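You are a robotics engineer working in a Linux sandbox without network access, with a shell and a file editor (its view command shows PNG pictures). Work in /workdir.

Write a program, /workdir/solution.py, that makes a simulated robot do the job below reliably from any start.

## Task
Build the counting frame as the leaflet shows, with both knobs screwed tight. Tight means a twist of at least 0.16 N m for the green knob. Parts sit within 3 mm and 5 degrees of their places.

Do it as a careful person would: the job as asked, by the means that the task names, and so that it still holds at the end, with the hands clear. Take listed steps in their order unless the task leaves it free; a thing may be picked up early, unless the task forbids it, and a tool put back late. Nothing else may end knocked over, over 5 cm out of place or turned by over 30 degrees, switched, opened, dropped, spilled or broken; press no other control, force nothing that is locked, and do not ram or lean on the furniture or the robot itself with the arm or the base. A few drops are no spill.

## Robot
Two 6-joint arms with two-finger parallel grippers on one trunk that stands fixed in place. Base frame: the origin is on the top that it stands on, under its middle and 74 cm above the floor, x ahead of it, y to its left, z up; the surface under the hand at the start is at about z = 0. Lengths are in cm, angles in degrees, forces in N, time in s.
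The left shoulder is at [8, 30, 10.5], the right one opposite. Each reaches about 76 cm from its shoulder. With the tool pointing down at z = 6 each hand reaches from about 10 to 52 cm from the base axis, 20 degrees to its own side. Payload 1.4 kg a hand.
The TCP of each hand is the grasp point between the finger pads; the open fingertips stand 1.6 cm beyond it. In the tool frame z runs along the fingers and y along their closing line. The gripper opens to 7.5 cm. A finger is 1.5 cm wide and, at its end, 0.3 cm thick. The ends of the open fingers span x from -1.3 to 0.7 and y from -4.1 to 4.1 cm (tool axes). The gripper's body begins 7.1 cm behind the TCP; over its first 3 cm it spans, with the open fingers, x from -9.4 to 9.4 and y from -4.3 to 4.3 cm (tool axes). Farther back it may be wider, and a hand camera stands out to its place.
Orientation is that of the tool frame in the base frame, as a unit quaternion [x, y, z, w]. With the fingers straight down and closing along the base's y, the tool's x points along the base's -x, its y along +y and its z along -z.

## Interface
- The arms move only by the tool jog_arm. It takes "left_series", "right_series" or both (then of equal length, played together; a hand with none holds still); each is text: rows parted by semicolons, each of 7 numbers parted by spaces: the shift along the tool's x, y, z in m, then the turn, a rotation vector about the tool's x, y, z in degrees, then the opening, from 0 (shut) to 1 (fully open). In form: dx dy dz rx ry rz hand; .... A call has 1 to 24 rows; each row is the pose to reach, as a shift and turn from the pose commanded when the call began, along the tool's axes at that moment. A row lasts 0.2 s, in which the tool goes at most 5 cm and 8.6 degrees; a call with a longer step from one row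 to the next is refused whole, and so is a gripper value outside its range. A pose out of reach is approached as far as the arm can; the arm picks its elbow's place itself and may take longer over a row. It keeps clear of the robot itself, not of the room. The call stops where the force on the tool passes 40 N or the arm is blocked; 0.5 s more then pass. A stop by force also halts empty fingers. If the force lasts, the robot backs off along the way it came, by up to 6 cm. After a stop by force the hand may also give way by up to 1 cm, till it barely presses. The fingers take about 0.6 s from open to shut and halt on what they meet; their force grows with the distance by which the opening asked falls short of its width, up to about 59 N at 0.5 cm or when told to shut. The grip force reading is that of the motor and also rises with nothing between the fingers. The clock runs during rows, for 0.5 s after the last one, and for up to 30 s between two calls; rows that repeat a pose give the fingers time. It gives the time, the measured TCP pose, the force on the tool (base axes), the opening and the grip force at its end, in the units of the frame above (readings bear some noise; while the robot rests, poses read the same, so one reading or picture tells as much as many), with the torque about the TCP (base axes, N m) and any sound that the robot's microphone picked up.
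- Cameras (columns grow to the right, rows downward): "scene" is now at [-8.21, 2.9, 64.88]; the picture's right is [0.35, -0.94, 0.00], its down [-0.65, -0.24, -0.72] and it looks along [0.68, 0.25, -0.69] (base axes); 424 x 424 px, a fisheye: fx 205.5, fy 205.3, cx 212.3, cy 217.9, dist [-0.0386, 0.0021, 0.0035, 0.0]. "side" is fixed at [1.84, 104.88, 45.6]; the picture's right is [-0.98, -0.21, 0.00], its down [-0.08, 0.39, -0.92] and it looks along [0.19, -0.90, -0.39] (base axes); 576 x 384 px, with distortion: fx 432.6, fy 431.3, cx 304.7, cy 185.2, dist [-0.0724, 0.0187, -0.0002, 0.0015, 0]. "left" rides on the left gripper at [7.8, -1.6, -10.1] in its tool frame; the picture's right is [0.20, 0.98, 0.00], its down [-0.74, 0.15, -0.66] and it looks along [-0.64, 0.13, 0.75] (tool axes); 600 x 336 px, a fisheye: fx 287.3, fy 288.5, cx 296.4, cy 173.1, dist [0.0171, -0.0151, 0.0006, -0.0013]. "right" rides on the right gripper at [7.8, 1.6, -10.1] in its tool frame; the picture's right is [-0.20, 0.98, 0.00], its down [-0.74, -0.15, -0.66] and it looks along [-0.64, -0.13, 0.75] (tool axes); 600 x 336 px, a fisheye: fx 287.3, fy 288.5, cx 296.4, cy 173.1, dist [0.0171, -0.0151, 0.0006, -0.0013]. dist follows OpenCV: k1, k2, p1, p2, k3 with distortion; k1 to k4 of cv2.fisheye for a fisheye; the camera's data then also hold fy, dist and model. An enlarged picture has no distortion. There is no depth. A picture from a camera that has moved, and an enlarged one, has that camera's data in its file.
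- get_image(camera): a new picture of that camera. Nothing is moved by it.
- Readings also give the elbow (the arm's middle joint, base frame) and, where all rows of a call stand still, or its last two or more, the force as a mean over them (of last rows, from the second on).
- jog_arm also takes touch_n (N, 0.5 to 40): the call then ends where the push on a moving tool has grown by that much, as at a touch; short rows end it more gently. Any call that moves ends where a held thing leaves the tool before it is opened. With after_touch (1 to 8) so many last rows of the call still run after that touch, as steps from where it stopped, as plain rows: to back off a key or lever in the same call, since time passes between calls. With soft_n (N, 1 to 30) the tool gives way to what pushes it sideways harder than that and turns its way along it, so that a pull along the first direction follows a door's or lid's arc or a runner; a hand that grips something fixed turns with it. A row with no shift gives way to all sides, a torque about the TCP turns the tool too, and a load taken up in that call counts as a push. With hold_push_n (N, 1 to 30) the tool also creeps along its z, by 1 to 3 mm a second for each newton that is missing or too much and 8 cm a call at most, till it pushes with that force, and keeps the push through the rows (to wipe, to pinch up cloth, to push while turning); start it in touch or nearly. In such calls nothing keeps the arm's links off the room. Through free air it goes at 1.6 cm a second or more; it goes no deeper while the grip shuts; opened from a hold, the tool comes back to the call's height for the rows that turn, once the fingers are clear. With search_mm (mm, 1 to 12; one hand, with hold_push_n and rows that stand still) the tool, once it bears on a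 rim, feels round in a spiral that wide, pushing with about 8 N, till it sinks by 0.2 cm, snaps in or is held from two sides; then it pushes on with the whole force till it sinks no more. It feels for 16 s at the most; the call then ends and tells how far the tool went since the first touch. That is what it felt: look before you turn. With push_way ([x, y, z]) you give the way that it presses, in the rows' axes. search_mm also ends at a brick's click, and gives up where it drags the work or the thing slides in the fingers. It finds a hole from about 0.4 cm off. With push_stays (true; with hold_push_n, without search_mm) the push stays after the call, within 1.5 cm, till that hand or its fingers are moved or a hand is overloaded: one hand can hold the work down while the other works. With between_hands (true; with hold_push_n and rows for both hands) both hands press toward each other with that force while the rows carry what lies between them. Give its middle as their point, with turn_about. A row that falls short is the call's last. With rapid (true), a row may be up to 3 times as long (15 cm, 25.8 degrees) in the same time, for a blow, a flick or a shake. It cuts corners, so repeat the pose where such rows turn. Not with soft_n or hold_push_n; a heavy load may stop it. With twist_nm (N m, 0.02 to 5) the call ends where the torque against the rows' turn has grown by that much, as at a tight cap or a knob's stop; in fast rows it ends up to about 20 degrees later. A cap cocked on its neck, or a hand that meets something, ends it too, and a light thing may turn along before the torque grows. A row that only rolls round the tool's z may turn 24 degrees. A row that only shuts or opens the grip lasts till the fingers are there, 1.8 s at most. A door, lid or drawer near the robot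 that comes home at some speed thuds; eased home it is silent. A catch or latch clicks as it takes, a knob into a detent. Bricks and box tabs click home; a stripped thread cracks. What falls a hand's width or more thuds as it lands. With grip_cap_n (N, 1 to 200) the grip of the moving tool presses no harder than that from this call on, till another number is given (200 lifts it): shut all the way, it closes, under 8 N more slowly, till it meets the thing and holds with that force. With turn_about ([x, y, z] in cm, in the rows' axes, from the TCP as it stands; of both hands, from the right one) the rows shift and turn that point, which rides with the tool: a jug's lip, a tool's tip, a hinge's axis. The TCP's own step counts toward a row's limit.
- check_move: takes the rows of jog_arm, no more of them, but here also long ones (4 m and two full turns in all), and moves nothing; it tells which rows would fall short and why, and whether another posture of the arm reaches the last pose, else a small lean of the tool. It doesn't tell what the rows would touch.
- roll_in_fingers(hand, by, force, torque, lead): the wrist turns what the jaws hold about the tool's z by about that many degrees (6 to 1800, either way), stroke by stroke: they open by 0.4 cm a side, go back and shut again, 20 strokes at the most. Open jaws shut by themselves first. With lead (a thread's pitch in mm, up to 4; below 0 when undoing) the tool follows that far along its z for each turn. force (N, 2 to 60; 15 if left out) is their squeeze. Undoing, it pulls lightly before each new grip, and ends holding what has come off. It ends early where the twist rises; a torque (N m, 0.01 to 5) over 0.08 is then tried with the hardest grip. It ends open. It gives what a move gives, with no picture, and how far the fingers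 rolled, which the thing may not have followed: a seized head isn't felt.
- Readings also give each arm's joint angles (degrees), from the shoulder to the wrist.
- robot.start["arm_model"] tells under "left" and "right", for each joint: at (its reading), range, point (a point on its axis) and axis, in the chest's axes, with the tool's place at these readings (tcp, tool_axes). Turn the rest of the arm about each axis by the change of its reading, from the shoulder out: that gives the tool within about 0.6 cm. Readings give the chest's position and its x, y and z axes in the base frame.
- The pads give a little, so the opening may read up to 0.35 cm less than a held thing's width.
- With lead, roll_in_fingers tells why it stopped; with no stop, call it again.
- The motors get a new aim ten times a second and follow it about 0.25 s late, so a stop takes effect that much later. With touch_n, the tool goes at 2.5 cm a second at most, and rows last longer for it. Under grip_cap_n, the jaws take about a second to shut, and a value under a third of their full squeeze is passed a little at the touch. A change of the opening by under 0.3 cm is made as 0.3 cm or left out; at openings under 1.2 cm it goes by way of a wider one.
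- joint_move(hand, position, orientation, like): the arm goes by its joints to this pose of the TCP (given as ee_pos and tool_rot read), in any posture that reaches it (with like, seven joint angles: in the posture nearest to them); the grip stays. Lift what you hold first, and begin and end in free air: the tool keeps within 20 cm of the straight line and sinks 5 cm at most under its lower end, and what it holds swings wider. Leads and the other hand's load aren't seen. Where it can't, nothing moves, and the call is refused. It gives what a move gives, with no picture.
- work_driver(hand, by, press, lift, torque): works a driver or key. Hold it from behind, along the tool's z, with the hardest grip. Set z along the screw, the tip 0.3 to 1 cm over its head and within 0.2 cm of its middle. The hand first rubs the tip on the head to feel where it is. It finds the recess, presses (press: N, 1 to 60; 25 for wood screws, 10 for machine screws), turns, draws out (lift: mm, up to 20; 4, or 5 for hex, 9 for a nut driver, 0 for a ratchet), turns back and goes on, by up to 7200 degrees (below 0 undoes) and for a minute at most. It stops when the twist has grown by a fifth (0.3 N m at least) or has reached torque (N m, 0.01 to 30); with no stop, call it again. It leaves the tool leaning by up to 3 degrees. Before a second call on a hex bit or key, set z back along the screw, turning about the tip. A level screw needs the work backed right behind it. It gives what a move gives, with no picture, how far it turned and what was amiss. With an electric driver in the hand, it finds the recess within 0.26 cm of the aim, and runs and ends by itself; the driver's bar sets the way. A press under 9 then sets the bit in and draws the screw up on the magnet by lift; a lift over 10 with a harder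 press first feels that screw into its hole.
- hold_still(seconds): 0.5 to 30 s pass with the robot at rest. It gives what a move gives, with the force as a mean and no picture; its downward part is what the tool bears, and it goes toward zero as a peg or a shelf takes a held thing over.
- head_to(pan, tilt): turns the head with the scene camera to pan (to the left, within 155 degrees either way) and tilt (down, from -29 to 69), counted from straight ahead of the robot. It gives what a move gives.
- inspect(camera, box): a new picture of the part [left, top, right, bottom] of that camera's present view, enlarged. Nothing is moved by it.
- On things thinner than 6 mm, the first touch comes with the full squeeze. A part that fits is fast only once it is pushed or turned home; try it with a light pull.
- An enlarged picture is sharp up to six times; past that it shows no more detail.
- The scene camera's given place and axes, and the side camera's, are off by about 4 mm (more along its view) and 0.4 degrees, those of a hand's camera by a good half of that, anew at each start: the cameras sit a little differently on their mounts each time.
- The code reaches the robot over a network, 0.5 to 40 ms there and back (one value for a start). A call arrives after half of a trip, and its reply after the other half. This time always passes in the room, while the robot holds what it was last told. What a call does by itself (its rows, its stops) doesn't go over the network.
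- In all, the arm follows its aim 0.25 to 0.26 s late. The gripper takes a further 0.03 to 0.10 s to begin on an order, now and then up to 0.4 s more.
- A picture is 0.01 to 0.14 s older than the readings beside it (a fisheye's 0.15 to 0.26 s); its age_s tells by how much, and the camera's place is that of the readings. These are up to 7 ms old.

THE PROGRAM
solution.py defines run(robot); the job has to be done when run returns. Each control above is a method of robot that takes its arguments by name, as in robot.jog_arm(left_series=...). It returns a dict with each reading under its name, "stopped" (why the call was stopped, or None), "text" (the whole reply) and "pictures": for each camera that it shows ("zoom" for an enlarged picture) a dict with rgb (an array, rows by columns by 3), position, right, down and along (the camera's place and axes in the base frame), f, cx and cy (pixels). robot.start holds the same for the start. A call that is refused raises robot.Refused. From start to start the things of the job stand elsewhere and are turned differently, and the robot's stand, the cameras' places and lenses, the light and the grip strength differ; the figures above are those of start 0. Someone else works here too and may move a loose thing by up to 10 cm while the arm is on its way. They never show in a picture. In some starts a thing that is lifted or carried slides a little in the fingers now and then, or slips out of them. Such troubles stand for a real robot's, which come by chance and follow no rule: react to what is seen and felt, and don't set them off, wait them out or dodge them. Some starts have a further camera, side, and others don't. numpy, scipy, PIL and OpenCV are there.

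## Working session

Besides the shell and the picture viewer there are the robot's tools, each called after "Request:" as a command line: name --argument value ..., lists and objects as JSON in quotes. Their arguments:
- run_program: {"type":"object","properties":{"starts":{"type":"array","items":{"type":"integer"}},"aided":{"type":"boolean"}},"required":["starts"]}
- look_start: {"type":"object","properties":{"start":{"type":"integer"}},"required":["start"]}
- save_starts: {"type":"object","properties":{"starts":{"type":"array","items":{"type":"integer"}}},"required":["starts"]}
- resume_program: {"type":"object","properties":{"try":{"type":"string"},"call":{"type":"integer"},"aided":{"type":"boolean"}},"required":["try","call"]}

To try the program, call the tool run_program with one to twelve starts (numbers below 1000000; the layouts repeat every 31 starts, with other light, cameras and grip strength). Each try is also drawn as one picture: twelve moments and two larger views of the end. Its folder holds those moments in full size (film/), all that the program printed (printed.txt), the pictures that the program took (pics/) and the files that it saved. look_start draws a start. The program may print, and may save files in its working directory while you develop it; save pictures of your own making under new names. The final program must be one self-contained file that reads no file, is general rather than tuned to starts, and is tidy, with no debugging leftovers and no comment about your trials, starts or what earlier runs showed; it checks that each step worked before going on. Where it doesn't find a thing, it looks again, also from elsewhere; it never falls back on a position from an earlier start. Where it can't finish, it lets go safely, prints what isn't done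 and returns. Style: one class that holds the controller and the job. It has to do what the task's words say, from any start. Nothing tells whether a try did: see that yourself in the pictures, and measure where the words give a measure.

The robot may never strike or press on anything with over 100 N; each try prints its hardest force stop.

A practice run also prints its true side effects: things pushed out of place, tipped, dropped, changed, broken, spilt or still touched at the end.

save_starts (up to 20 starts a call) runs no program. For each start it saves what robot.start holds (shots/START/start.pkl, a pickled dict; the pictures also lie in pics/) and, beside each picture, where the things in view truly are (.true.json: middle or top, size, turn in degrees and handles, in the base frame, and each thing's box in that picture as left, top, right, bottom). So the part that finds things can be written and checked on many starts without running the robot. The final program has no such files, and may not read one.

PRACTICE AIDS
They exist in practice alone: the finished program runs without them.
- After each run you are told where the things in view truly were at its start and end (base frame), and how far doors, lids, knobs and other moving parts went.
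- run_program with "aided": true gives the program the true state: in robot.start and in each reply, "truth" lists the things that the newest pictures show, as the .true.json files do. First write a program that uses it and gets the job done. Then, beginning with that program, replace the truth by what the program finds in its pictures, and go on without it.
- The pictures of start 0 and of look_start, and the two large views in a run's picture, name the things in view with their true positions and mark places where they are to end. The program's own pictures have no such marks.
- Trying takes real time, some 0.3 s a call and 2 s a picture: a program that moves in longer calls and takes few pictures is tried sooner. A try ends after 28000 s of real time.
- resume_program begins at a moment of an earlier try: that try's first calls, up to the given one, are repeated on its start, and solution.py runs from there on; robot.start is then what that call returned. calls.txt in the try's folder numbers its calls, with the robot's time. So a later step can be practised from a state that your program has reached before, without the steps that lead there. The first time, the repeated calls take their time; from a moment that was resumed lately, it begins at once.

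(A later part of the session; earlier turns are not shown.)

Request:
run_program --starts '[289,292,297,299,301,302,306,307,309,311,322,323]' --aided true

```text
start 289: the program ran to its end; ended at 1594 s after 910 calls; force stops 0; side effects: none; picture: runs/052_start289/film.png
truly, at the start (base frame, cm): counting frame base middle [20.1, -5.6, 9.3], turned 62.0 degrees; wooden rod middle [36.0, -33.9, 8.5], turned -119.0 degrees; wooden rod middle [33.8, -37.9, 8.5], turned -119.0 degrees; wooden rod middle [31.7, -41.8, 8.5], turned -119.0 degrees; red wooden bead middle [33.5, 23.4, 1.8], turned -72.0 degrees; red wooden bead middle [29.3, 15.4, 1.8], turned -72.0 degrees; yellow wooden bead middle [25.4, 27.6, 1.8], turned -72.0 degrees; yellow wooden bead middle [41.5, 19.3, 1.8], turned -72.0 degrees; yellow wooden bead middle [31.5, 29.5, 1.8], turned -72.0 degrees; blue wooden bead middle [27.4, 21.5, 1.8], turned -72.0 degrees; blue wooden bead middle [35.4, 17.3, 1.8], turned -72.0 degrees; blue wooden bead middle [37.6, 31.5, 1.8], turned -72.0 degrees; blue wooden bead middle [39.6, 25.4, 1.8], turned -72.0 degrees; top rail middle [41.7, -10.0, 0.9], turned 59.0 degrees; green knob middle [14.1, -28.9, 1.2], turned 76.0 degrees; green knob middle [19.9, -24.7, 1.2], turned 28.0 degrees
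truly, at the end (base frame, cm): counting frame base middle [20.1, -5.5, 9.3], turned 61.0 degrees; wooden rod middle [22.5, -1.1, 8.7], turned -58.0 degrees; wooden rod middle [20.1, -5.5, 8.7], turned -30.0 degrees; wooden rod middle [17.7, -9.9, 8.7], turned -17.0 degrees; red wooden bead middle [17.7, -9.9, 6.7], turned -148.0 degrees; red wooden bead middle [17.6, -9.9, 4.1], turned -70.0 degrees; yellow wooden bead middle [20.1, -5.6, 9.3], turned -87.0 degrees; yellow wooden bead middle [20.1, -5.6, 6.7], turned -140.0 degrees; yellow wooden bead middle [20.0, -5.5, 4.1], turned -174.0 degrees; blue wooden bead middle [22.5, -1.1, 6.7], turned -164.0 degrees; blue wooden bead middle [22.5, -1.2, 4.1], turned -128.0 degrees; blue wooden bead middle [22.5, -1.1, 9.3], turned -163.0 degrees; blue wooden bead middle [22.5, -1.2, 11.9], turned -149.0 degrees; top rail middle [20.1, -5.5, 16.7], turned 61.0 degrees; green knob middle [24.8, 3.1, 18.7], turned -77.0 degrees; green knob middle [15.4, -14.1, 18.7], turned 51.0 degrees
  [554] !! None ["right hand out of reach, approached as far as the arm can: row 1 (row 1: the arm would meet the robot's body; short by 0.4 cm and 1.0 degrees)"] [start_knob('knob', 9.8, 19.3) @544]
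Setback: there is no place to set the knob 1 down. [start_knob('knob', 9.8, 19.3) @544]
Setback: the right hand cannot bring the knob 1 to its place. [start_knob('knob', 9.8, 19.3) @572]
The counting frame is built. [tighten(9.8,) @777]
real time 1935 calls 910 t 1591.5 [tighten(9.8,) @777]

start 292: the program ran to its end; ended at 1752 s after 1018 calls; force stops 0; side effects: none; picture: runs/052_start292/film.png
truly, at the start (base frame, cm): counting frame base middle [15.1, -8.0, 9.3], turned -146.0 degrees; wooden rod middle [31.9, -36.1, 8.5], turned -90.0 degrees; wooden rod middle [31.9, -40.6, 8.5], turned -90.0 degrees; wooden rod middle [31.9, -45.1, 8.5], turned -90.0 degrees; red wooden bead middle [28.0, 13.6, 1.8], turned -93.0 degrees; red wooden bead middle [21.3, 7.5, 1.8], turned -93.0 degrees; yellow wooden bead middle [22.0, 20.3, 1.8], turned -93.0 degrees; yellow wooden bead middle [34.1, 6.9, 1.8], turned -93.0 degrees; yellow wooden bead middle [28.4, 20.0, 1.8], turned -93.0 degrees; blue wooden bead middle [21.6, 13.9, 1.8], turned -93.0 degrees; blue wooden bead middle [27.7, 7.2, 1.8], turned -93.0 degrees; blue wooden bead middle [34.7, 19.7, 1.8], turned -93.0 degrees; blue wooden bead middle [34.4, 13.3, 1.8], turned -93.0 degrees; top rail middle [39.6, -12.4, 0.9], turned 71.0 degrees; green knob middle [13.5, -37.5, 1.2], turned 124.0 degrees; green knob middle [43.3, -36.8, 1.2], turned 162.0 degrees
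truly, at the end (base frame, cm): counting frame base middle [15.2, -8.5, 9.3], turned -151.0 degrees; wooden rod middle [15.2, -8.5, 8.7], turned -16.0 degrees; wooden rod middle [10.9, -10.9, 8.7], turned -28.0 degrees; wooden rod middle [19.6, -6.1, 8.7], turned -16.0 degrees; red wooden bead middle [19.5, -6.2, 6.7], turned -99.0 degrees; red wooden bead middle [19.5, -6.2, 4.1], turned -110.0 degrees; yellow wooden bead middle [15.2, -8.5, 4.1], turned -114.0 degrees; yellow wooden bead middle [15.2, -8.5, 9.3], turned -114.0 degrees; yellow wooden bead middle [15.2, -8.5, 6.7], turned -97.0 degrees; blue wooden bead middle [10.9, -10.9, 6.7], turned -107.0 degrees; blue wooden bead middle [10.9, -10.9, 4.1], turned -154.0 degrees; blue wooden bead middle [10.9, -10.8, 11.9], turned 175.0 degrees; blue wooden bead middle [10.9, -10.9, 9.3], turned -104.0 degrees; top rail middle [15.2, -8.5, 16.7], turned 29.0 degrees; green knob middle [6.6, -13.3, 18.7], turned -172.0 degrees; green knob middle [23.8, -3.8, 18.7], turned -114.0 degrees
Setback: there is no place to set the knob 1 down. [start_knob('knob', 9.8, 19.3) @553]
Setback: the right hand cannot bring the knob 1 to its place. [start_knob('knob', 9.8, 19.3) @573]
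The counting frame is built. [tighten(9.8,) @778]
real time 2207 calls 1018 t 1749.1 [tighten(9.8,) @778]

start 297: the program ran to its end; ended at 1582 s after 883 calls; force stops 0; side effects: none; picture: runs/052_start297/film.png
truly, at the start (base frame, cm): counting frame base middle [23.1, 3.3, 9.3], turned 11.0 degrees; wooden rod middle [27.0, -9.5, 8.5], turned -67.0 degrees; wooden rod middle [28.8, -13.7, 8.5], turned -67.0 degrees; wooden rod middle [30.5, -17.8, 8.5], turned -67.0 degrees; red wooden bead middle [28.9, 45.7, 1.8], turned -98.0 degrees; red wooden bead middle [21.7, 40.2, 1.8], turned -98.0 degrees; yellow wooden bead middle [23.4, 52.9, 1.8], turned -98.0 degrees; yellow wooden bead middle [34.4, 38.5, 1.8], turned -98.0 degrees; yellow wooden bead middle [29.7, 52.1, 1.8], turned -98.0 degrees; blue wooden bead middle [22.5, 46.6, 1.8], turned -98.0 degrees; blue wooden bead middle [28.0, 39.4, 1.8], turned -98.0 degrees; blue wooden bead middle [36.1, 51.2, 1.8], turned -98.0 degrees; blue wooden bead middle [35.2, 44.9, 1.8], turned -98.0 degrees; top rail middle [42.2, 4.8, 0.9], turned 93.0 degrees; green knob middle [29.8, 26.9, 1.2], turned -77.0 degrees; green knob middle [26.1, 18.7, 1.2], turned -106.0 degrees
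truly, at the end (base frame, cm): counting frame base middle [23.0, 3.7, 9.3], turned 11.0 degrees; wooden rod middle [18.1, 2.7, 8.7], turned -90.0 degrees; wooden rod middle [23.0, 3.7, 8.7], turned -91.0 degrees; wooden rod middle [27.9, 4.6, 8.7], turned -58.0 degrees; red wooden bead middle [18.0, 2.7, 4.1], turned 128.0 degrees; red wooden bead middle [18.0, 2.7, 6.7], turned 92.0 degrees; yellow wooden bead middle [23.0, 3.6, 6.7], turned 156.0 degrees; yellow wooden bead middle [22.9, 3.6, 9.3], turned -172.0 degrees; yellow wooden bead middle [23.0, 3.6, 4.1], turned 172.0 degrees; blue wooden bead middle [27.9, 4.5, 11.9], turned 151.0 degrees; blue wooden bead middle [27.9, 4.7, 4.1], turned -169.0 degrees; blue wooden bead middle [27.9, 4.5, 9.3], turned -158.0 degrees; blue wooden bead middle [27.9, 4.5, 6.7], turned -158.0 degrees; top rail middle [23.0, 3.7, 16.7], turned 11.0 degrees; green knob middle [13.3, 1.8, 18.7], turned -160.0 degrees; green knob middle [32.6, 5.5, 18.7], turned -149.0 degrees
The counting frame is built. [tighten(9.8,) @726]
real time 2007 calls 883 t 1579.9 [tighten(9.8,) @726]

start 299: the program ran to its end; ended at 1725 s after 1017 calls; force stops 0; side effects: none; picture: runs/052_start299/film.png
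truly, at the start (base frame, cm): counting frame base middle [24.1, -9.0, 9.3], turned -92.0 degrees; wooden rod middle [41.0, -31.3, 8.5], turned -95.0 degrees; wooden rod middle [40.6, -35.8, 8.5], turned -95.0 degrees; wooden rod middle [40.2, -40.2, 8.5], turned -95.0 degrees; red wooden bead middle [27.5, 26.9, 1.8], turned -125.0 degrees; red wooden bead middle [18.6, 25.4, 1.8], turned -125.0 degrees; yellow wooden bead middle [26.0, 35.9, 1.8], turned -125.0 degrees; yellow wooden bead middle [29.0, 18.0, 1.8], turned -125.0 degrees; yellow wooden bead middle [31.2, 32.1, 1.8], turned -125.0 degrees; blue wooden bead middle [22.3, 30.6, 1.8], turned -125.0 degrees; blue wooden bead middle [23.8, 21.7, 1.8], turned -125.0 degrees; blue wooden bead middle [36.4, 28.4, 1.8], turned -125.0 degrees; blue wooden bead middle [32.7, 23.2, 1.8], turned -125.0 degrees; top rail middle [37.9, -11.0, 0.9], turned 62.0 degrees; green knob middle [31.3, -28.6, 1.2], turned -42.0 degrees; green knob middle [22.0, -27.8, 1.2], turned 110.0 degrees
truly, at the end (base frame, cm): counting frame base middle [23.1, -9.1, 9.3], turned -93.0 degrees; wooden rod middle [22.9, -14.1, 8.7], turned -22.0 degrees; wooden rod middle [23.1, -9.1, 8.7], turned -23.0 degrees; wooden rod middle [23.3, -4.1, 8.7], turned -23.0 degrees; red wooden bead middle [23.3, -4.2, 6.7], turned 142.0 degrees; red wooden bead middle [23.3, -4.2, 4.1], turned 174.0 degrees; yellow wooden bead middle [23.1, -9.1, 6.7], turned 129.0 degrees; yellow wooden bead middle [23.1, -9.1, 9.3], turned -138.0 degrees; yellow wooden bead middle [23.1, -9.1, 4.1], turned -170.0 degrees; blue wooden bead middle [23.0, -14.1, 11.9], turned 101.0 degrees; blue wooden bead middle [22.9, -14.1, 4.1], turned -140.0 degrees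; blue wooden bead middle [22.9, -14.1, 9.3], turned 159.0 degrees; blue wooden bead middle [23.0, -14.0, 6.7], turned 160.0 degrees; top rail middle [23.1, -9.1, 16.7], turned 87.0 degrees; green knob middle [23.6, 0.7, 18.7], turned 34.0 degrees; green knob middle [22.6, -18.9, 18.7], turned 63.0 degrees
The counting frame is built. [tighten(9.8,) @853]
real time 2155 calls 1017 t 1722.8 [tighten(9.8,) @853]

start 301: the program ran to its end; ended at 1523 s after 893 calls; force stops 0; side effects: none; picture: runs/052_start301/film.png
truly, at the start (base frame, cm): counting frame base middle [30.2, 13.4, 9.3], turned 175.0 degrees; wooden rod middle [42.9, -10.0, 8.5], turned -101.0 degrees; wooden rod middle [42.1, -14.5, 8.5], turned -101.0 degrees; wooden rod middle [41.2, -18.9, 8.5], turned -101.0 degrees; red wooden bead middle [37.3, 33.9, 1.8], turned -94.0 degrees; red wooden bead middle [30.4, 28.0, 1.8], turned -94.0 degrees; yellow wooden bead middle [31.3, 40.7, 1.8], turned -94.0 degrees; yellow wooden bead middle [43.2, 27.1, 1.8], turned -94.0 degrees; yellow wooden bead middle [37.7, 40.3, 1.8], turned -94.0 degrees; blue wooden bead middle [30.9, 34.4, 1.8], turned -94.0 degrees; blue wooden bead middle [36.8, 27.5, 1.8], turned -94.0 degrees; blue wooden bead middle [44.1, 39.8, 1.8], turned -94.0 degrees; blue wooden bead middle [43.6, 33.5, 1.8], turned -94.0 degrees; top rail middle [15.1, -7.2, 0.9], turned -103.0 degrees; green knob middle [33.7, -18.5, 1.2], turned 112.0 degrees; green knob middle [32.8, 4.1, 1.2], turned -57.0 degrees
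truly, at the end (base frame, cm): counting frame base middle [30.6, 15.4, 9.3], turned 155.0 degrees; wooden rod middle [35.1, 13.3, 8.7], turned -95.0 degrees; wooden rod middle [26.1, 17.5, 8.7], turned -58.0 degrees; wooden rod middle [30.6, 15.4, 8.7], turned -107.0 degrees; red wooden bead middle [35.1, 13.2, 4.1], turned -146.0 degrees; red wooden bead middle [35.1, 13.2, 6.7], turned -159.0 degrees; yellow wooden bead middle [30.6, 15.4, 9.3], turned -175.0 degrees; yellow wooden bead middle [30.7, 15.4, 6.7], turned -147.0 degrees; yellow wooden bead middle [30.6, 15.4, 4.1], turned -158.0 degrees; blue wooden bead middle [26.1, 17.5, 6.7], turned 176.0 degrees; blue wooden bead middle [26.1, 17.5, 4.1], turned -145.0 degrees; blue wooden bead middle [26.1, 17.5, 11.9], turned -160.0 degrees; blue wooden bead middle [26.1, 17.5, 9.3], turned -159.0 degrees; top rail middle [30.7, 15.4, 16.7], turned -25.0 degrees; green knob middle [39.5, 11.2, 18.7], turned 129.0 degrees; green knob middle [21.7, 19.6, 18.7], turned -104.0 degrees
Setback: the knob 2 has been moved. [start_knob('knob', -9.8, 19.3) @513]
The counting frame is built. [tighten(9.8,) @721]
real time 1998 calls 893 t 1519.7 [tighten(9.8,) @721]

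start 302: the program ran to its end; ended at 1767 s after 951 calls; force stops 0; side effects: none; picture: runs/052_start302/film.png
truly, at the start (base frame, cm): counting frame base middle [20.8, 8.1, 9.3], turned 169.0 degrees; wooden rod middle [28.5, -11.3, 8.5], turned -79.0 degrees; wooden rod middle [29.3, -15.7, 8.5], turned -79.0 degrees; wooden rod middle [30.2, -20.1, 8.5], turned -79.0 degrees; red wooden bead middle [28.5, 29.5, 1.8], turned -87.0 degrees; red wooden bead middle [22.5, 22.7, 1.8], turned -87.0 degrees; yellow wooden bead middle [21.8, 35.5, 1.8], turned -87.0 degrees; yellow wooden bead middle [35.2, 23.4, 1.8], turned -87.0 degrees; yellow wooden bead middle [28.2, 35.9, 1.8], turned -87.0 degrees; blue wooden bead middle [22.1, 29.1, 1.8], turned -87.0 degrees; blue wooden bead middle [28.8, 23.1, 1.8], turned -87.0 degrees; blue wooden bead middle [34.6, 36.2, 1.8], turned -87.0 degrees; blue wooden bead middle [34.9, 29.8, 1.8], turned -87.0 degrees; top rail middle [39.7, -6.9, 0.9], turned -93.0 degrees; green knob middle [12.2, -6.5, 1.2], turned -58.0 degrees; green knob middle [32.4, -38.5, 1.2], turned -139.0 degrees
truly, at the end (base frame, cm): counting frame base middle [21.8, 9.9, 9.3], turned 160.0 degrees; wooden rod middle [26.5, 8.2, 8.7], turned -77.0 degrees; wooden rod middle [21.8, 9.9, 8.7], turned -35.0 degrees; wooden rod middle [17.1, 11.7, 8.7], turned -27.0 degrees; red wooden bead middle [26.5, 8.2, 4.1], turned -153.0 degrees; red wooden bead middle [26.5, 8.1, 6.7], turned -152.0 degrees; yellow wooden bead middle [21.8, 9.9, 9.3], turned 145.0 degrees; yellow wooden bead middle [21.8, 10.0, 4.1], turned -174.0 degrees; yellow wooden bead middle [21.8, 9.9, 6.7], turned 175.0 degrees; blue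 wooden bead middle [17.1, 11.7, 11.9], turned -102.0 degrees; blue wooden bead middle [17.1, 11.7, 4.1], turned -140.0 degrees; blue wooden bead middle [17.2, 11.6, 9.3], turned -157.0 degrees; blue wooden bead middle [17.2, 11.6, 6.7], turned -140.0 degrees; top rail middle [21.8, 9.9, 16.7], turned -20.0 degrees; green knob middle [31.0, 6.5, 18.7], turned -29.0 degrees; green knob middle [12.6, 13.4, 18.7], turned -49.0 degrees
The counting frame is built. [tighten(9.8,) @784]
real time 2064 calls 951 t 1764.5 [tighten(9.8,) @784]

start 306: the program ran to its end; ended at 1706 s after 952 calls; force stops 0; side effects: none; picture: runs/052_start306/film.png
truly, at the start (base frame, cm): counting frame base middle [17.6, -9.4, 9.3], turned 9.0 degrees; wooden rod middle [37.7, -42.0, 8.5], turned -102.0 degrees; wooden rod middle [36.8, -46.4, 8.5], turned -102.0 degrees; wooden rod middle [35.8, -50.8, 8.5], turned -102.0 degrees; red wooden bead middle [27.7, 15.2, 1.8], turned -92.0 degrees; red wooden bead middle [21.0, 9.1, 1.8], turned -92.0 degrees; yellow wooden bead middle [21.6, 21.9, 1.8], turned -92.0 degrees; yellow wooden bead middle [33.8, 8.6, 1.8], turned -92.0 degrees; yellow wooden bead middle [28.0, 21.6, 1.8], turned -92.0 degrees; blue wooden bead middle [21.3, 15.5, 1.8], turned -92.0 degrees; blue wooden bead middle [27.4, 8.8, 1.8], turned -92.0 degrees; blue wooden bead middle [34.4, 21.4, 1.8], turned -92.0 degrees; blue wooden bead middle [34.1, 15.0, 1.8], turned -92.0 degrees; top rail middle [38.5, -19.5, 0.9], turned 102.0 degrees; green knob middle [15.5, -41.9, 1.2], turned -68.0 degrees; green knob middle [12.0, -49.3, 1.2], turned 89.0 degrees
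truly, at the end (base frame, cm): counting frame base middle [17.5, -9.5, 9.3], turned 10.0 degrees; wooden rod middle [12.6, -10.4, 8.7], turned 13.0 degrees; wooden rod middle [17.5, -9.5, 8.7], turned -26.0 degrees; wooden rod middle [22.4, -8.6, 8.7], turned -46.0 degrees; red wooden bead middle [12.6, -10.4, 6.7], turned -148.0 degrees; red wooden bead middle [12.6, -10.5, 4.1], turned -56.0 degrees; yellow wooden bead middle [17.5, -9.5, 6.7], turned -122.0 degrees; yellow wooden bead middle [17.4, -9.5, 4.1], turned -95.0 degrees; yellow wooden bead middle [17.5, -9.5, 9.3], turned -85.0 degrees; blue wooden bead middle [22.3, -8.6, 6.7], turned -121.0 degrees; blue wooden bead middle [22.3, -8.6, 4.1], turned -99.0 degrees; blue wooden bead middle [22.4, -8.6, 11.9], turned -136.0 degrees; blue wooden bead middle [22.3, -8.6, 9.3], turned -105.0 degrees; top rail middle [17.5, -9.5, 16.7], turned 10.0 degrees; green knob middle [27.1, -7.8, 18.7], turned -18.0 degrees; green knob middle [7.8, -11.3, 18.7], turned -74.0 degrees
Setback: the blue 1 has been moved. [thread_bead('blue', 5.0, 11.899999999999999) @447]
The counting frame is built. [tighten(9.8,) @813]
real time 1999 calls 952 t 1703.2 [tighten(9.8,) @813]

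start 307: the program ran to its end; ended at 1616 s after 932 calls; force stops 0; side effects: none; picture: runs/052_start307/film.png
truly, at the start (base frame, cm): counting frame base middle [14.3, 13.8, 9.3], turned 6.0 degrees; wooden rod middle [43.5, 8.6, 8.5], turned -106.0 degrees; wooden rod middle [42.3, 4.3, 8.5], turned -106.0 degrees; wooden rod middle [41.1, -0.1, 8.5], turned -106.0 degrees; red wooden bead middle [29.8, 52.9, 1.8], turned -106.0 degrees; red wooden bead middle [21.9, 48.4, 1.8], turned -106.0 degrees; yellow wooden bead middle [25.3, 60.8, 1.8], turned -106.0 degrees; yellow wooden bead middle [34.2, 45.0, 1.8], turned -106.0 degrees; yellow wooden bead middle [31.5, 59.0, 1.8], turned -106.0 degrees; blue wooden bead middle [23.6, 54.6, 1.8], turned -106.0 degrees; blue wooden bead middle [28.1, 46.7, 1.8], turned -106.0 degrees; blue wooden bead middle [37.7, 57.3, 1.8], turned -106.0 degrees; blue wooden bead middle [35.9, 51.2, 1.8], turned -106.0 degrees; top rail middle [33.3, 33.4, 0.9], turned -180.0 degrees; green knob middle [34.6, 16.3, 1.2], turned -16.0 degrees; green knob middle [46.0, 23.5, 1.2], turned 43.0 degrees
truly, at the end (base frame, cm): counting frame base middle [17.7, 13.5, 9.3], turned 26.0 degrees; wooden rod middle [13.2, 11.3, 8.7], turned -141.0 degrees; wooden rod middle [22.2, 15.7, 8.7], turned -123.0 degrees; wooden rod middle [17.7, 13.5, 8.7], turned -66.0 degrees; red wooden bead middle [13.3, 11.4, 6.7], turned 141.0 degrees; red wooden bead middle [13.2, 11.3, 4.1], turned 109.0 degrees; yellow wooden bead middle [17.6, 13.5, 4.1], turned 140.0 degrees; yellow wooden bead middle [17.6, 13.4, 9.3], turned -176.0 degrees; yellow wooden bead middle [17.7, 13.4, 6.7], turned 157.0 degrees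; blue wooden bead middle [22.2, 15.6, 6.7], turned 170.0 degrees; blue wooden bead middle [22.1, 15.7, 4.1], turned 172.0 degrees; blue wooden bead middle [22.2, 15.7, 11.9], turned 175.0 degrees; blue wooden bead middle [22.1, 15.7, 9.3], turned 172.0 degrees; top rail middle [17.7, 13.4, 16.7], turned 26.0 degrees; green knob middle [26.5, 17.7, 18.7], turned -126.0 degrees; green knob middle [8.9, 9.2, 18.7], turned -34.0 degrees
NOTE shift base left [ 4. -2.] 15  [14.3, 13.8, 9.3] yaw 6.0 tilt 0  >  [18.8, 12.4, 9.3] yaw 21.0 tilt 0 | est-true [-0.08  0.64  0.  ] lean 0.0 [shift_base: call 34 t=72.8 @34]
The counting frame is built. [tighten(9.8,) @762]
real time 2103 calls 932 t 1613.7 [tighten(9.8,) @762]

start 309: the program ran to its end; ended at 1506 s after 860 calls; force stops 0; side effects: none; picture: runs/052_start309/film.png
truly, at the start (base frame, cm): counting frame base middle [29.2, -3.1, 9.3], turned 81.0 degrees; wooden rod middle [42.4, -15.9, 8.5], turned -70.0 degrees; wooden rod middle [44.0, -20.1, 8.5], turned -69.0 degrees; wooden rod middle [46.4, -24.6, 8.5], turned -81.0 degrees; red wooden bead middle [34.3, 30.5, 1.8], turned -112.0 degrees; red wooden bead middle [26.0, 26.9, 1.8], turned -112.0 degrees; yellow wooden bead middle [30.7, 38.8, 1.8], turned -112.0 degrees; yellow wooden bead middle [37.8, 22.1, 1.8], turned -112.0 degrees; yellow wooden bead middle [36.7, 36.4, 1.8], turned -112.0 degrees; blue wooden bead middle [28.4, 32.9, 1.8], turned -112.0 degrees; blue wooden bead middle [31.9, 24.5, 1.8], turned -112.0 degrees; blue wooden bead middle [42.6, 34.0, 1.8], turned -112.0 degrees; blue wooden bead middle [40.2, 28.1, 1.8], turned -112.0 degrees; top rail middle [10.9, -0.4, 0.9], turned 91.0 degrees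; green knob middle [21.9, -21.1, 1.2], turned 16.0 degrees; green knob middle [43.6, -4.7, 1.2], turned 57.0 degrees
truly, at the end (base frame, cm): counting frame base middle [29.5, -3.2, 9.3], turned 79.0 degrees; wooden rod middle [30.5, 1.7, 8.7], turned -21.0 degrees; wooden rod middle [28.5, -8.1, 8.7], turned -22.0 degrees; wooden rod middle [29.5, -3.1, 8.7], turned -17.0 degrees; red wooden bead middle [28.6, -8.1, 4.1], turned -158.0 degrees; red wooden bead middle [28.5, -8.0, 6.7], turned 156.0 degrees; yellow wooden bead middle [29.5, -3.2, 9.3], turned 134.0 degrees; yellow wooden bead middle [29.5, -3.2, 6.7], turned -159.0 degrees; yellow wooden bead middle [29.5, -3.1, 4.1], turned -172.0 degrees; blue wooden bead middle [30.5, 1.7, 6.7], turned 155.0 degrees; blue wooden bead middle [30.5, 1.7, 4.1], turned -172.0 degrees; blue wooden bead middle [30.5, 1.7, 11.9], turned 172.0 degrees; blue wooden bead middle [30.5, 1.8, 9.3], turned 173.0 degrees; top rail middle [29.5, -3.1, 16.7], turned 79.0 degrees; green knob middle [31.4, 6.5, 18.7], turned 44.0 degrees; green knob middle [27.6, -12.8, 18.7], turned 61.0 degrees
The counting frame is built. [tighten(9.8,) @729]
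real time 1940 calls 860 t 1503.4 [tighten(9.8,) @729]

start 311: the program ran to its end; ended at 1886 s after 1018 calls; force stops 0; side effects: none; picture: runs/052_start311/film.png
truly, at the start (base frame, cm): counting frame base middle [17.5, 23.6, 9.3], turned -86.0 degrees; wooden rod middle [31.4, 0.6, 8.5], turned -74.0 degrees; wooden rod middle [32.7, -3.7, 8.5], turned -74.0 degrees; wooden rod middle [33.9, -8.0, 8.5], turned -74.0 degrees; red wooden bead middle [30.5, 50.5, 1.8], turned -85.0 degrees; red wooden bead middle [24.7, 43.5, 1.8], turned -85.0 degrees; yellow wooden bead middle [23.6, 56.3, 1.8], turned -85.0 degrees; yellow wooden bead middle [37.5, 44.7, 1.8], turned -85.0 degrees; yellow wooden bead middle [29.9, 56.9, 1.8], turned -85.0 degrees; blue wooden bead middle [24.2, 49.9, 1.8], turned -85.0 degrees; blue wooden bead middle [31.1, 44.1, 1.8], turned -85.0 degrees; blue wooden bead middle [36.3, 57.5, 1.8], turned -85.0 degrees; blue wooden bead middle [36.9, 51.1, 1.8], turned -85.0 degrees; top rail middle [28.5, 23.9, 0.9], turned 89.0 degrees; green knob middle [52.2, -11.1, 1.2], turned 126.0 degrees; green knob middle [36.6, 9.9, 1.2], turned -61.0 degrees
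truly, at the end (base frame, cm): counting frame base middle [17.7, 11.2, 9.3], turned -86.0 degrees; wooden rod middle [17.7, 11.2, 8.7], turned -84.0 degrees; wooden rod middle [18.0, 6.2, 8.7], turned -29.0 degrees; wooden rod middle [17.4, 16.2, 8.7], turned -71.0 degrees; red wooden bead middle [17.4, 16.2, 6.7], turned 167.0 degrees; red wooden bead middle [17.4, 16.2, 4.1], turned 153.0 degrees; yellow wooden bead middle [17.7, 11.2, 6.7], turned 127.0 degrees; yellow wooden bead middle [17.7, 11.2, 4.1], turned -163.0 degrees; yellow wooden bead middle [17.7, 11.2, 9.3], turned 176.0 degrees; blue wooden bead middle [18.0, 6.2, 6.7], turned -179.0 degrees; blue wooden bead middle [18.0, 6.2, 4.1], turned -174.0 degrees; blue wooden bead middle [18.0, 6.3, 11.9], turned 167.0 degrees; blue wooden bead middle [18.0, 6.2, 9.3], turned -179.0 degrees; top rail middle [17.7, 11.2, 16.7], turned 94.0 degrees; green knob middle [17.1, 21.0, 18.7], turned 176.0 degrees; green knob middle [18.3, 1.4, 18.7], turned -84.0 degrees
NOTE shift base right [  0. -12.] 0  [17.5, 23.6, 9.3] yaw -86.0 tilt 0  >  [17.5, 11.3, 9.3] yaw -84.0 tilt 0 | est-true [0.29 1.02 0.  ] lean 0.0 [shift_base: call 49 t=121.7 @49]
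The counting frame is built. [tighten(9.8,) @867]
real time 2256 calls 1018 t 1884.1 [tighten(9.8,) @867]

start 322: the program ran to its end; ended at 1646 s after 941 calls; force stops 0; side effects: none; picture: runs/052_start322/film.png
truly, at the start (base frame, cm): counting frame base middle [20.5, 13.1, 9.3], turned -43.0 degrees; wooden rod middle [25.0, -14.0, 8.5], turned -61.0 degrees; wooden rod middle [27.2, -17.9, 8.5], turned -61.0 degrees; wooden rod middle [29.4, -21.8, 8.5], turned -61.0 degrees; red wooden bead middle [26.4, 41.0, 1.8], turned -83.0 degrees; red wooden bead middle [20.8, 33.9, 1.8], turned -83.0 degrees; yellow wooden bead middle [19.3, 46.6, 1.8], turned -83.0 degrees; yellow wooden bead middle [33.5, 35.4, 1.8], turned -83.0 degrees; yellow wooden bead middle [25.6, 47.3, 1.8], turned -83.0 degrees; blue wooden bead middle [20.0, 40.2, 1.8], turned -83.0 degrees; blue wooden bead middle [27.1, 34.6, 1.8], turned -83.0 degrees; blue wooden bead middle [32.0, 48.1, 1.8], turned -83.0 degrees; blue wooden bead middle [32.7, 41.7, 1.8], turned -83.0 degrees; top rail middle [40.3, 15.0, 0.9], turned -82.0 degrees; green knob middle [18.4, -2.6, 1.2], turned -173.0 degrees; green knob middle [17.5, -13.2, 1.2], turned 173.0 degrees
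truly, at the end (base frame, cm): counting frame base middle [21.4, 13.4, 9.3], turned -41.0 degrees; wooden rod middle [21.4, 13.4, 8.7], turned -28.0 degrees; wooden rod middle [17.6, 16.7, 8.7], turned -9.0 degrees; wooden rod middle [25.1, 10.1, 8.7], turned -28.0 degrees; red wooden bead middle [17.6, 16.7, 4.1], turned -171.0 degrees; red wooden bead middle [17.6, 16.8, 6.7], turned 159.0 degrees; yellow wooden bead middle [21.4, 13.3, 9.3], turned 153.0 degrees; yellow wooden bead middle [21.3, 13.4, 4.1], turned -142.0 degrees; yellow wooden bead middle [21.4, 13.4, 6.7], turned -154.0 degrees; blue wooden bead middle [25.2, 10.1, 11.9], turned 160.0 degrees; blue wooden bead middle [25.2, 10.1, 9.3], turned -153.0 degrees; blue wooden bead middle [25.1, 10.1, 6.7], turned -150.0 degrees; blue wooden bead middle [25.1, 10.1, 4.1], turned -151.0 degrees; top rail middle [21.4, 13.4, 16.7], turned -41.0 degrees; green knob middle [14.0, 19.9, 18.7], turned -132.0 degrees; green knob middle [28.7, 6.9, 18.7], turned -168.0 degrees
The counting frame is built. [tighten(9.8,) @793]
real time 2055 calls 941 t 1643.6 [tighten(9.8,) @793]

start 323: the program ran to its end; ended at 1912 s after 1081 calls; force stops 0; side effects: none; picture: runs/052_start323/film.png
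truly, at the start (base frame, cm): counting frame base middle [15.1, -8.0, 9.3], turned -146.0 degrees; wooden rod middle [31.9, -36.1, 8.5], turned -90.0 degrees; wooden rod middle [31.9, -40.6, 8.5], turned -90.0 degrees; wooden rod middle [31.9, -45.1, 8.5], turned -90.0 degrees; red wooden bead middle [28.0, 13.6, 1.8], turned -93.0 degrees; red wooden bead middle [21.3, 7.5, 1.8], turned -93.0 degrees; yellow wooden bead middle [22.0, 20.3, 1.8], turned -93.0 degrees; yellow wooden bead middle [34.1, 6.9, 1.8], turned -93.0 degrees; yellow wooden bead middle [28.4, 20.0, 1.8], turned -93.0 degrees; blue wooden bead middle [21.6, 13.9, 1.8], turned -93.0 degrees; blue wooden bead middle [27.7, 7.2, 1.8], turned -93.0 degrees; blue wooden bead middle [34.7, 19.7, 1.8], turned -93.0 degrees; blue wooden bead middle [34.4, 13.3, 1.8], turned -93.0 degrees; top rail middle [39.6, -12.4, 0.9], turned 71.0 degrees; green knob middle [13.5, -37.5, 1.2], turned 124.0 degrees; green knob middle [43.3, -36.8, 1.2], turned 162.0 degrees
truly, at the end (base frame, cm): counting frame base middle [15.5, -8.6, 9.3], turned -149.0 degrees; wooden rod middle [11.2, -11.1, 8.7], turned -24.0 degrees; wooden rod middle [15.5, -8.6, 8.7], turned -15.0 degrees; wooden rod middle [19.8, -6.0, 8.7], turned -13.0 degrees; red wooden bead middle [19.7, -6.1, 6.7], turned -97.0 degrees; red wooden bead middle [19.7, -6.1, 4.1], turned -112.0 degrees; yellow wooden bead middle [15.5, -8.5, 4.1], turned -111.0 degrees; yellow wooden bead middle [15.4, -8.6, 9.3], turned -51.0 degrees; yellow wooden bead middle [15.5, -8.6, 6.7], turned -95.0 degrees; blue wooden bead middle [11.3, -11.1, 6.7], turned -111.0 degrees; blue wooden bead middle [11.3, -11.1, 4.1], turned -180.0 degrees; blue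 wooden bead middle [11.2, -11.2, 11.9], turned 178.0 degrees; blue wooden bead middle [11.2, -11.2, 9.3], turned -103.0 degrees; top rail middle [15.4, -8.6, 16.7], turned 31.0 degrees; green knob middle [7.1, -13.6, 18.7], turned 172.0 degrees; green knob middle [23.9, -3.5, 18.7], turned -118.0 degrees
The counting frame is built. [tighten(9.8,) @846]
real time 2202 calls 1081 t 1910.1 [tighten(9.8,) @846]
```

```bash
cd /workdir && for s in 289 292; do echo "=== $s"; grep -n "start_knob('knob', 9.8" runs/052_start$s/log.txt; n=$(grep -n "start_knob('knob', 9.8" runs/052_start$s/log.txt | head -1 | cut -d: -f1); sed -n "$n,$((n+85))p" runs/052_start$s/log.txt | cut -c1-220; done
```

```text
=== 289
493:== start_knob('knob', 9.8, 19.3) real 1035: call 544 t=868.4
537:== start_knob('knob', 9.8, 19.3) real 1089: call 572 t=911.4
573:== start_knob('knob', 9.8, 19.3) real 1117: call 589 t=935.2
== start_knob('knob', 9.8, 19.3) real 1035: call 544 t=868.4
APPROACH right knob 1 [ 14.11 -28.87   2.32] tilt 27
  [547] travel left  [-140.   14.   61.   79.   90.    2.] 6.4
  [549] travel right [ 0.56 -0.04 -0.02] rot [-0.1 -1.4 -0.3] [ -7.   1. 129.  77.  86.   8.] 2.5
  [550] confirm right ('knob 1',) 0.75/28 | 0.81/28 [-0. -0.  0.] 
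  [551] glide [ 0.35 -0.06  0.02] rot [-0.2 -0.7  0. ] F [0.2, -1.0, 3.5]
  [552] confirm right ('knob 1',) 0.74/31 | 0.75/31 [0. 0. 0.] 
  [553] glide [ 0.42 -0.05 -0.02] rot [-0.1 -0.6  0.1] F [0.5, -1.3, 2.5]
  [554] !! None ["right hand out of reach, approached as far as the arm can: row 1 (row 1: the arm would meet the robot's body; short by 0.4 cm and 1.0 degrees)"]
  [556] settle x3 0.26 -> 0.19
  [557] nod short -0.08 F [-3.6, 1.3, -1.1] knob 1: true [14.1, -28.9, 1.2] yaw 76.0 tilt 0 | est-true [-0.17  0.08  0.  ] lean 0.0
  [557] at knob 1: true [14.1, -28.9, 1.2] yaw 76.0 tilt 0 | est-true [-0.17  0.08  0.  ] lean 0.0
  [558] see right f287 base:0.51/94 [ 0.01  0.01 -0.  ] knob 1:0.55/35 [-0. -0.  0.]
  [560] glide [ 0.37 -0.08  0.08] rot [ 0.2 -0.8  0. ] F [-0.6, 1.2, -3.7]
  [561] confirm right ('knob 1',) 0.68/30 | 0.68/30 [ 0.1  -0.04 -0.01] 
  [561] taken: width 2.68 grip [-0.1  -0.    0.93] knob 1: true [14.6, -28.9, 4.5] yaw 77.0 tilt 1 | est-true [-0.18  0.01 -0.04] lean 1.5
Setback: there is no place to set the knob 1 down.
  [562] glide [ 0.29 -0.01  0.08] rot [ 0.2 -0.8  0.1] F [-0.9, 1.6, -3.5]
  [564] travel right  [-65.  -0.  61.  85.  91.  -2.] 4.6
  [572] see scene f860 base:0.63/301 [-0.09 -0.08 -0.  ] rail:0.71/312
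  [572] see scene f206 base:0.36/73 [0. 0. 0.] rail:0.52/79
  [572] see scene f443 base:0.65/67 [0.01 0.   0.  ] rail:0.65/63
  [572] see scene f490 base:0.64/172 [-0.  0.  0.] rail:0.72/182
  [572] see scene f407 
  [572] see scene f510 base:0.64/77 [0. 0. 0.] rail:0.66/90
  [572] see scene f564 base:0.65/190 [-0.01  0.    0.  ] rail:0.73/189
  [572] see scene f471 
SURVEY wanting []
     base: true [20.2, -5.6, 9.3] yaw 62.0 tilt 0 | est-true [-0.21  0.12 -0.  ] lean 0.0
     rail: true [20.2, -5.5, 16.7] yaw 63.0 tilt 0 | est-true [-0.18  0.05 -0.03] lean 0.0
     rod 1: true [17.8, -10.0, 8.7] yaw -16.0 tilt 0 | est-true [-0.15  0.09  0.03] lean 0.0
     rod 2: true [20.2, -5.6, 8.7] yaw -28.0 tilt 0 | est-true [-0.18  0.05  0.04] lean 0.8
     rod 3: true [22.5, -1.1, 8.7] yaw -57.0 tilt 0 | est-true [-0.2   0.06  0.03] lean 0.1
     red 1: true [17.7, -10.1, 4.1] yaw -69.0 tilt 0 | est-true [-0.12  0.11 -0.02] lean 0.0
     red 2: true [17.9, -10.0, 6.7] yaw -147.0 tilt 0 | est-true [-0.21  0.06 -0.  ] lean 0.0
     yellow 1: true [20.2, -5.7, 6.7] yaw -139.0 tilt 0 | est-true [-0.18  0.09  0.01] lean 0.0
     yellow 2: true [20.1, -5.6, 4.1] yaw -173.0 tilt 0 | est-true [-0.17  0.05 -0.02] lean 0.0
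     yellow 3: true [20.2, -5.7, 9.3] yaw -86.0 tilt 0 | est-true [-0.17  0.08  0.03] lean 0.0
     blue 1: true [22.5, -1.2, 4.1] yaw -127.0 tilt 0 | est-true [-0.12  0.09 -0.05] lean 0.0
     blue 2: true [22.5, -1.2, 11.9] yaw -148.0 tilt 0 | est-true [-0.16  0.12 -0.02] lean 0.0
     blue 3: true [22.5, -1.1, 6.7] yaw -163.0 tilt 0 | est-true [-0.19  0.03 -0.03] lean 0.0
     blue 4: true [22.5, -1.1, 9.3] yaw -162.0 tilt 0 | est-true [-0.14  0.06 -0.01] lean 0.0
     knob 1: true [18.6, -58.5, 31.1] yaw 28.0 tilt 65 | est-true [-0.21 -0.16 -0.13] lean 63.2
     knob 2: true [15.6, -14.3, 19.3] yaw 9.0 tilt 0 | est-true [-0.17  0.13 -0.  ] lean 0.0
== start_knob('knob', 9.8, 19.3) real 1089: call 572 t=911.4
Setback: the right hand cannot bring the knob 1 to its place.
  [574] travel right [ 0.42 -0.07  0.  ] rot [ 0.1 -1.3 -0.5] [ -7.  -1. 134.  75.  86.   9.] 4.4
  [575] confirm right ('knob 1',) 0.70/30 | 0.70/30 [ 0.07 -0.1  -0.01] 
  [576] glide [ 0.37 -0.05  0.13] rot [-0.1 -0.6 -0.1] F [2.8, -2.4, 4.5]
  [578] glide [ 0.42 -0.12  0.02] rot [-0.1 -0.8  0. ] F [0.2, 1.0, -3.1]
  [579] see right f287 base:0.41/83 [-0. -0.  0.] knob 1:0.76/30 [ 0.01 -0.08  0.  ]
  [581] travel right  [-140.   15.   61.   81.   91.   -2.] 2.2
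  [589] see scene f854 base:0.64/295 [-0.03 -0.01 -0.  ] rail:0.72/310
  [589] see scene f854 base:0.64/289 [-0.  0. -0.] knob 1:0.00/27 [-0.01  0.   -0.  ] rail:0.71/282
  [589] shows scene knob 1 [ 0. 27.]
  [589] see scene f514 knob 1:0.85/12 [0.03 0.11 0.  ]
  [589] see scene f206 base:0.36/73 [0. 0. 0.] knob 1:0.80/12 [0.29 0.03 0.  ] rail:0.53/79
  [589] see scene f443 base:0.64/67 [ 0.  0. -0.] knob 1:0.77/12 [-0.22 -0.02  0.  ] rail:0.64/63
  [589] see scene f490 base:0.63/172 [ 0.  0. -0.] rail:0.72/182
  [589] see scene f407 
  [589] see scene f514 base:0.64/72 [ 0.  0. -0.] knob 1:0.81/12 [-0.03 -0.    0.  ] rail:0.66/89
  [589] see scene f564 base:0.65/190 [-0.  0. -0.] rail:0.73/189
  [589] see scene f471 
SURVEY wanting []
     base: true [20.2, -5.6, 9.3] yaw 62.0 tilt 0 | est-true [-0.23  0.13 -0.  ] lean 0.0
     rail: true [20.2, -5.5, 16.7] yaw 63.0 tilt 0 | est-true [-0.2   0.07 -0.03] lean 0.0
     rod 1: true [17.8, -10.0, 8.7] yaw -16.0 tilt 0 | est-true [-0.18  0.11  0.03] lean 0.0
     rod 2: true [20.2, -5.6, 8.7] yaw -28.0 tilt 0 | est-true [-0.21  0.07  0.04] lean 0.8
     rod 3: true [22.5, -1.1, 8.7] yaw -57.0 tilt 0 | est-true [-0.22  0.08  0.03] lean 0.1
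     red 1: true [17.7, -10.1, 4.1] yaw -69.0 tilt 0 | est-true [-0.15  0.13 -0.02] lean 0.0
     red 2: true [17.9, -10.0, 6.7] yaw -147.0 tilt 0 | est-true [-0.23  0.08 -0.  ] lean 0.0
     yellow 1: true [20.2, -5.7, 6.7] yaw -139.0 tilt 0 | est-true [-0.21  0.11  0.01] lean 0.0
     yellow 2: true [20.1, -5.6, 4.1] yaw -173.0 tilt 0 | est-true [-0.19  0.07 -0.02] lean 0.0
     yellow 3: true [20.2, -5.7, 9.3] yaw -86.0 tilt 0 | est-true [-0.2   0.1   0.03] lean 0.0
     blue 1: true [22.5, -1.2, 4.1] yaw -127.0 tilt 0 | est-true [-0.14  0.11 -0.04] lean 0.0
     blue 2: true [22.5, -1.2, 11.9] yaw -148.0 tilt 0 | est-true [-0.18  0.14 -0.02] lean 0.0
     blue 3: true [22.5, -1.1, 6.7] yaw -163.0 tilt 0 | est-true [-0.22  0.04 -0.03] lean 0.0
     blue 4: true [22.5, -1.1, 9.3] yaw -162.0 tilt 0 | est-true [-0.17  0.08 -0.02] lean 0.0
     knob 2: true [15.6, -14.3, 19.3] yaw 9.0 tilt 0 | est-true [-0.19  0.15 -0.01] lean 0.0
     knob 1: true [14.6, -28.8, 1.2] yaw 78.0 tilt 0 | est-true [-0.14  0.12  0.  ] lean 0.0
== start_knob('knob', 9.8, 19.3) real 1117: call 589 t=935.2
APPROACH right knob 1 [ 14.64 -28.74   2.32] tilt 27
  [591] travel right [ 0.52 -0.05 -0.06] rot [-0.1 -1.1 -0.4] [ -7.   2. 128.  77.  86.   8.] 2.9
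  [592] confirm right ('knob 1',) 0.72/28 | 0.78/27 [-0.02 -0.09  0.  ] 
  [593] glide [ 0.3  -0.04  0.04] rot [-0.2 -0.5 -0.3] F [0.3, -2.1, 1.5]
  [594] confirm right ('knob 1',) 0.78/31 | 0.76/31 [ 0.   -0.02  0.  ] 
=== 292
500:== start_knob('knob', 9.8, 19.3) real 1062: call 553 t=902.1
540:== start_knob('knob', 9.8, 19.3) real 1106: call 573 t=924.6
576:== start_knob('knob', 9.8, 19.3) real 1136: call 588 t=945.0
== start_knob('knob', 9.8, 19.3) real 1062: call 553 t=902.1
APPROACH right knob 1 [ 13.81 -37.9    2.28] tilt 35
  [555] travel right [ 0.03 -0.09  0.01] rot [ 0.5 -0.7  0.9] [-61.  12. 121.  76.  89.   6.] 3.6
  [556] confirm right ('knob 1',) 0.66/28 | 0.68/28 [-0.   -0.01  0.  ] 
  [557] glide [-0.02 -0.14  0.01] rot [-0.3 -0.1 -0.1] F [1.9, -3.1, -0.2]
  [558] confirm right ('knob 1',) 0.71/32 | 0.66/32 [-0.  0.  0.] 
  [559] glide [-0.02 -0.13 -0.03] rot [-0.   0.   0.1] F [-0.3, -0.8, 2.0]
  [559] at knob 1: true [13.5, -37.5, 1.2] yaw 124.0 tilt 0 | est-true [ 0.18 -0.12  0.  ] lean 0.0
  [560] see right f287 knob 1:0.61/36 [0. 0. 0.]
  [562] glide [ 0.29 -0.39 -0.01] rot [-0.7 -0.5 -0. ] F [-1.0, -1.9, -2.9]
  [563] confirm right ('knob 1',) 0.80/28 | 0.79/28 [-0.   -0.01  0.  ] 
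  [563] taken: width 2.64 grip [-0.27 -0.01  1.06] knob 1: true [13.6, -37.9, 4.3] yaw 125.0 tilt 1 | est-true [ 0.26 -0.13  0.1 ] lean 0.9
Setback: there is no place to set the knob 1 down.
  [564] glide [ 0.28 -0.36  0.12] rot [-0.7 -0.6 -0.1] F [-0.6, 0.5, -2.4]
  [565] travel right  [-65.  -1.  61.  79.  91.   2.] 3.4
  [573] see scene f688 base:0.54/184 [ 0.15  0.1  -0.  ] rail:0.66/253
  [573] see scene f206 base:0.42/61 [-0.    0.01  0.  ] rail:0.54/81
  [573] see scene f388 base:0.64/45 [ 0.01 -0.   -0.  ] rail:0.67/89
  [573] see scene f443 base:0.61/122 [-0. -0. -0.] rail:0.65/166
  [573] see scene f343 
  [573] see scene f548 base:0.42/5 [-0. -0. -0.] rail:0.76/128
  [573] see scene f583 base:0.61/73 [-0. -0.  0.] rail:0.68/158
  [573] see scene f500 
SURVEY wanting []
     base: true [15.0, -7.7, 9.3] yaw -147.0 tilt 0 | est-true [ 0.15 -0.02 -0.  ] lean 0.0
     rail: true [15.0, -7.7, 16.7] yaw 33.0 tilt 0 | est-true [ 0.2   0.02 -0.05] lean 0.0
     rod 1: true [15.0, -7.7, 8.7] yaw -11.0 tilt 0 | est-true [ 0.16 -0.03  0.02] lean 0.1
     rod 2: true [10.9, -10.5, 8.7] yaw -23.0 tilt 0 | est-true [0.12 0.09 0.02] lean 0.5
     rod 3: true [19.2, -5.0, 8.7] yaw -12.0 tilt 0 | est-true [0.14 0.01 0.01] lean 0.0
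     red 1: true [19.2, -5.1, 6.7] yaw -93.0 tilt 0 | est-true [0.07 0.05 0.06] lean 0.0
     red 2: true [19.2, -5.1, 4.1] yaw -105.0 tilt 0 | est-true [0.08 0.06 0.01] lean 0.0
     yellow 1: true [15.1, -7.7, 9.3] yaw -110.0 tilt 0 | est-true [0.06 0.03 0.03] lean 0.0
     yellow 2: true [15.0, -7.8, 4.1] yaw -109.0 tilt 0 | est-true [0.09 0.07 0.02] lean 0.0
     yellow 3: true [15.0, -7.7, 6.7] yaw -92.0 tilt 0 | est-true [ 0.09 -0.02  0.03] lean 0.0
     blue 1: true [10.9, -10.4, 11.9] yaw 179.0 tilt 0 | est-true [0.12 0.07 0.02] lean 0.0
     blue 2: true [10.8, -10.5, 6.7] yaw -103.0 tilt 0 | est-true [0.12 0.07 0.03] lean 0.0
     blue 3: true [11.0, -10.4, 9.3] yaw -100.0 tilt 0 | est-true [ 0.07 -0.02  0.01] lean 0.0
     blue 4: true [10.9, -10.5, 4.1] yaw -150.0 tilt 0 | est-true [0.04 0.04 0.04] lean 0.0
     knob 1: true [20.5, -58.7, 30.3] yaw 140.0 tilt 69 | est-true [ 0.35 -0.32  0.1 ] lean 70.1
     knob 2: true [23.2, -2.4, 19.3] yaw -178.0 tilt 0 | est-true [0.14 0.05 0.01] lean 0.0
== start_knob('knob', 9.8, 19.3) real 1106: call 573 t=924.6
Setback: the right hand cannot bring the knob 1 to its place.
  [574] travel right [ 0.1  -0.24 -0.05] rot [-0.2 -0.1 -0.2] [-57.   8. 127.  74.  91.   5.] 5.1
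  [575] confirm right ('knob 1',) 0.75/28 | 0.76/28 [-0.01  0.02 -0.02] 
  [576] glide [-0.07 -0.11  0.05] rot [ 0.1 -0.1 -0.1] F [-0.7, -0.9, 4.3]
  [578] glide [ 0.3  -0.36  0.07] rot [-0.6 -0.1  0.1] F [-0.6, -0.1, -2.8]
  [579] see right f287 knob 1:0.67/30 [-0.08 -0.02  0.  ]
  [580] travel right  [-140.   16.   61.   76.   91.    1.] 1.4
  [588] see scene f696 base:0.55/187 [-0.02 -0.02 -0.  ] rail:0.66/256
  [588] see scene f696 base:0.55/182 [-0.  0. -0.] knob 1:0.00/25 [-0.  0. -0.] rail:0.64/232
  [588] shows scene knob 1 [ 0. 25.]
  [588] see scene f583 
  [588] see scene f206 base:0.41/60 [-0.  0. -0.] rail:0.54/81
  [588] see scene f388 base:0.61/45 [ 0. -0. -0.] rail:0.67/89
  [588] see scene f443 base:0.63/121 [-0.  0. -0.] rail:0.66/166
  [588] see scene f343 
  [588] see scene f548 base:0.54/5 [-0. -0. -0.] rail:0.77/128
  [588] see scene f583 base:0.61/73 [-0.  0. -0.] rail:0.68/158
  [588] see scene f500 
SURVEY wanting []
     base: true [15.0, -7.7, 9.3] yaw -147.0 tilt 0 | est-true [ 0.12 -0.03 -0.  ] lean 0.0
     rail: true [15.0, -7.7, 16.7] yaw 33.0 tilt 0 | est-true [ 0.18  0.01 -0.06] lean 0.0
     rod 1: true [15.0, -7.7, 8.7] yaw -11.0 tilt 0 | est-true [ 0.13 -0.04  0.02] lean 0.1
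     rod 2: true [10.9, -10.5, 8.7] yaw -23.0 tilt 0 | est-true [0.09 0.08 0.02] lean 0.5
     rod 3: true [19.2, -5.0, 8.7] yaw -12.0 tilt 0 | est-true [0.11 0.   0.01] lean 0.0
     red 1: true [19.2, -5.1, 6.7] yaw -93.0 tilt 0 | est-true [0.04 0.04 0.06] lean 0.0
     red 2: true [19.2, -5.1, 4.1] yaw -105.0 tilt 0 | est-true [0.05 0.05 0.01] lean 0.0
     yellow 1: true [15.1, -7.7, 9.3] yaw -110.0 tilt 0 | est-true [0.03 0.01 0.04] lean 0.0
     yellow 2: true [15.0, -7.8, 4.1] yaw -109.0 tilt 0 | est-true [0.06 0.06 0.01] lean 0.0
     yellow 3: true [15.0, -7.7, 6.7] yaw -92.0 tilt 0 | est-true [ 0.06 -0.03  0.03] lean 0.0
     blue 1: true [10.9, -10.4, 11.9] yaw 179.0 tilt 0 | est-true [0.09 0.05 0.02] lean 0.0
     blue 2: true [10.8, -10.5, 6.7] yaw -103.0 tilt 0 | est-true [0.09 0.06 0.02] lean 0.0
     blue 3: true [11.0, -10.4, 9.3] yaw -100.0 tilt 0 | est-true [ 0.04 -0.03  0.  ] lean 0.0
     blue 4: true [10.9, -10.5, 4.1] yaw -150.0 tilt 0 | est-true [0.01 0.03 0.04] lean 0.0
     knob 2: true [23.2, -2.4, 19.3] yaw -178.0 tilt 0 | est-true [0.11 0.04 0.02] lean 0.0
     knob 1: true [13.5, -37.5, 1.2] yaw 132.0 tilt 0 | est-true [ 0.1 -0.1  0. ] lean 0.0
== start_knob('knob', 9.8, 19.3) real 1136: call 588 t=945.0
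APPROACH right knob 1 [ 13.76 -37.87   2.28] tilt 35
  [589] travel right [ 0.11 -0.22  0.32] rot [-1.  -0.8 -0.3] [-57.  10. 121.  77.  90.   5.] 2.2
  [590] confirm right ('knob 1',) 0.73/27 | 0.71/27 [-0.07  0.02  0.  ] 
  [591] glide [ 0.06 -0.08  0.01] rot [ 0.1 -0.2  0. ] F [-1.6, -0.3, 2.1]
  [592] confirm right ('knob 1',) 0.62/32 | 0.63/32 [ 0.04 -0.03  0.  ] 
  [593] glide [ 0.12 -0.07 -0.08] rot [0.2 0.  0.1] F [-1.1, -1.3, 2.0]
  [593] at knob 1: true [13.5, -37.5, 1.2] yaw 132.0 tilt 0 | est-true [ 0.07 -0.12  0.  ] lean 0.0
  [594] see right f287 knob 1:0.62/36 [ 0.01 -0.01  0.  ]
  [596] glide [ 0.29 -0.32  0.05] rot [-0.6 -0.6  0. ] F [-1.3, -0.4, -2.5]
```

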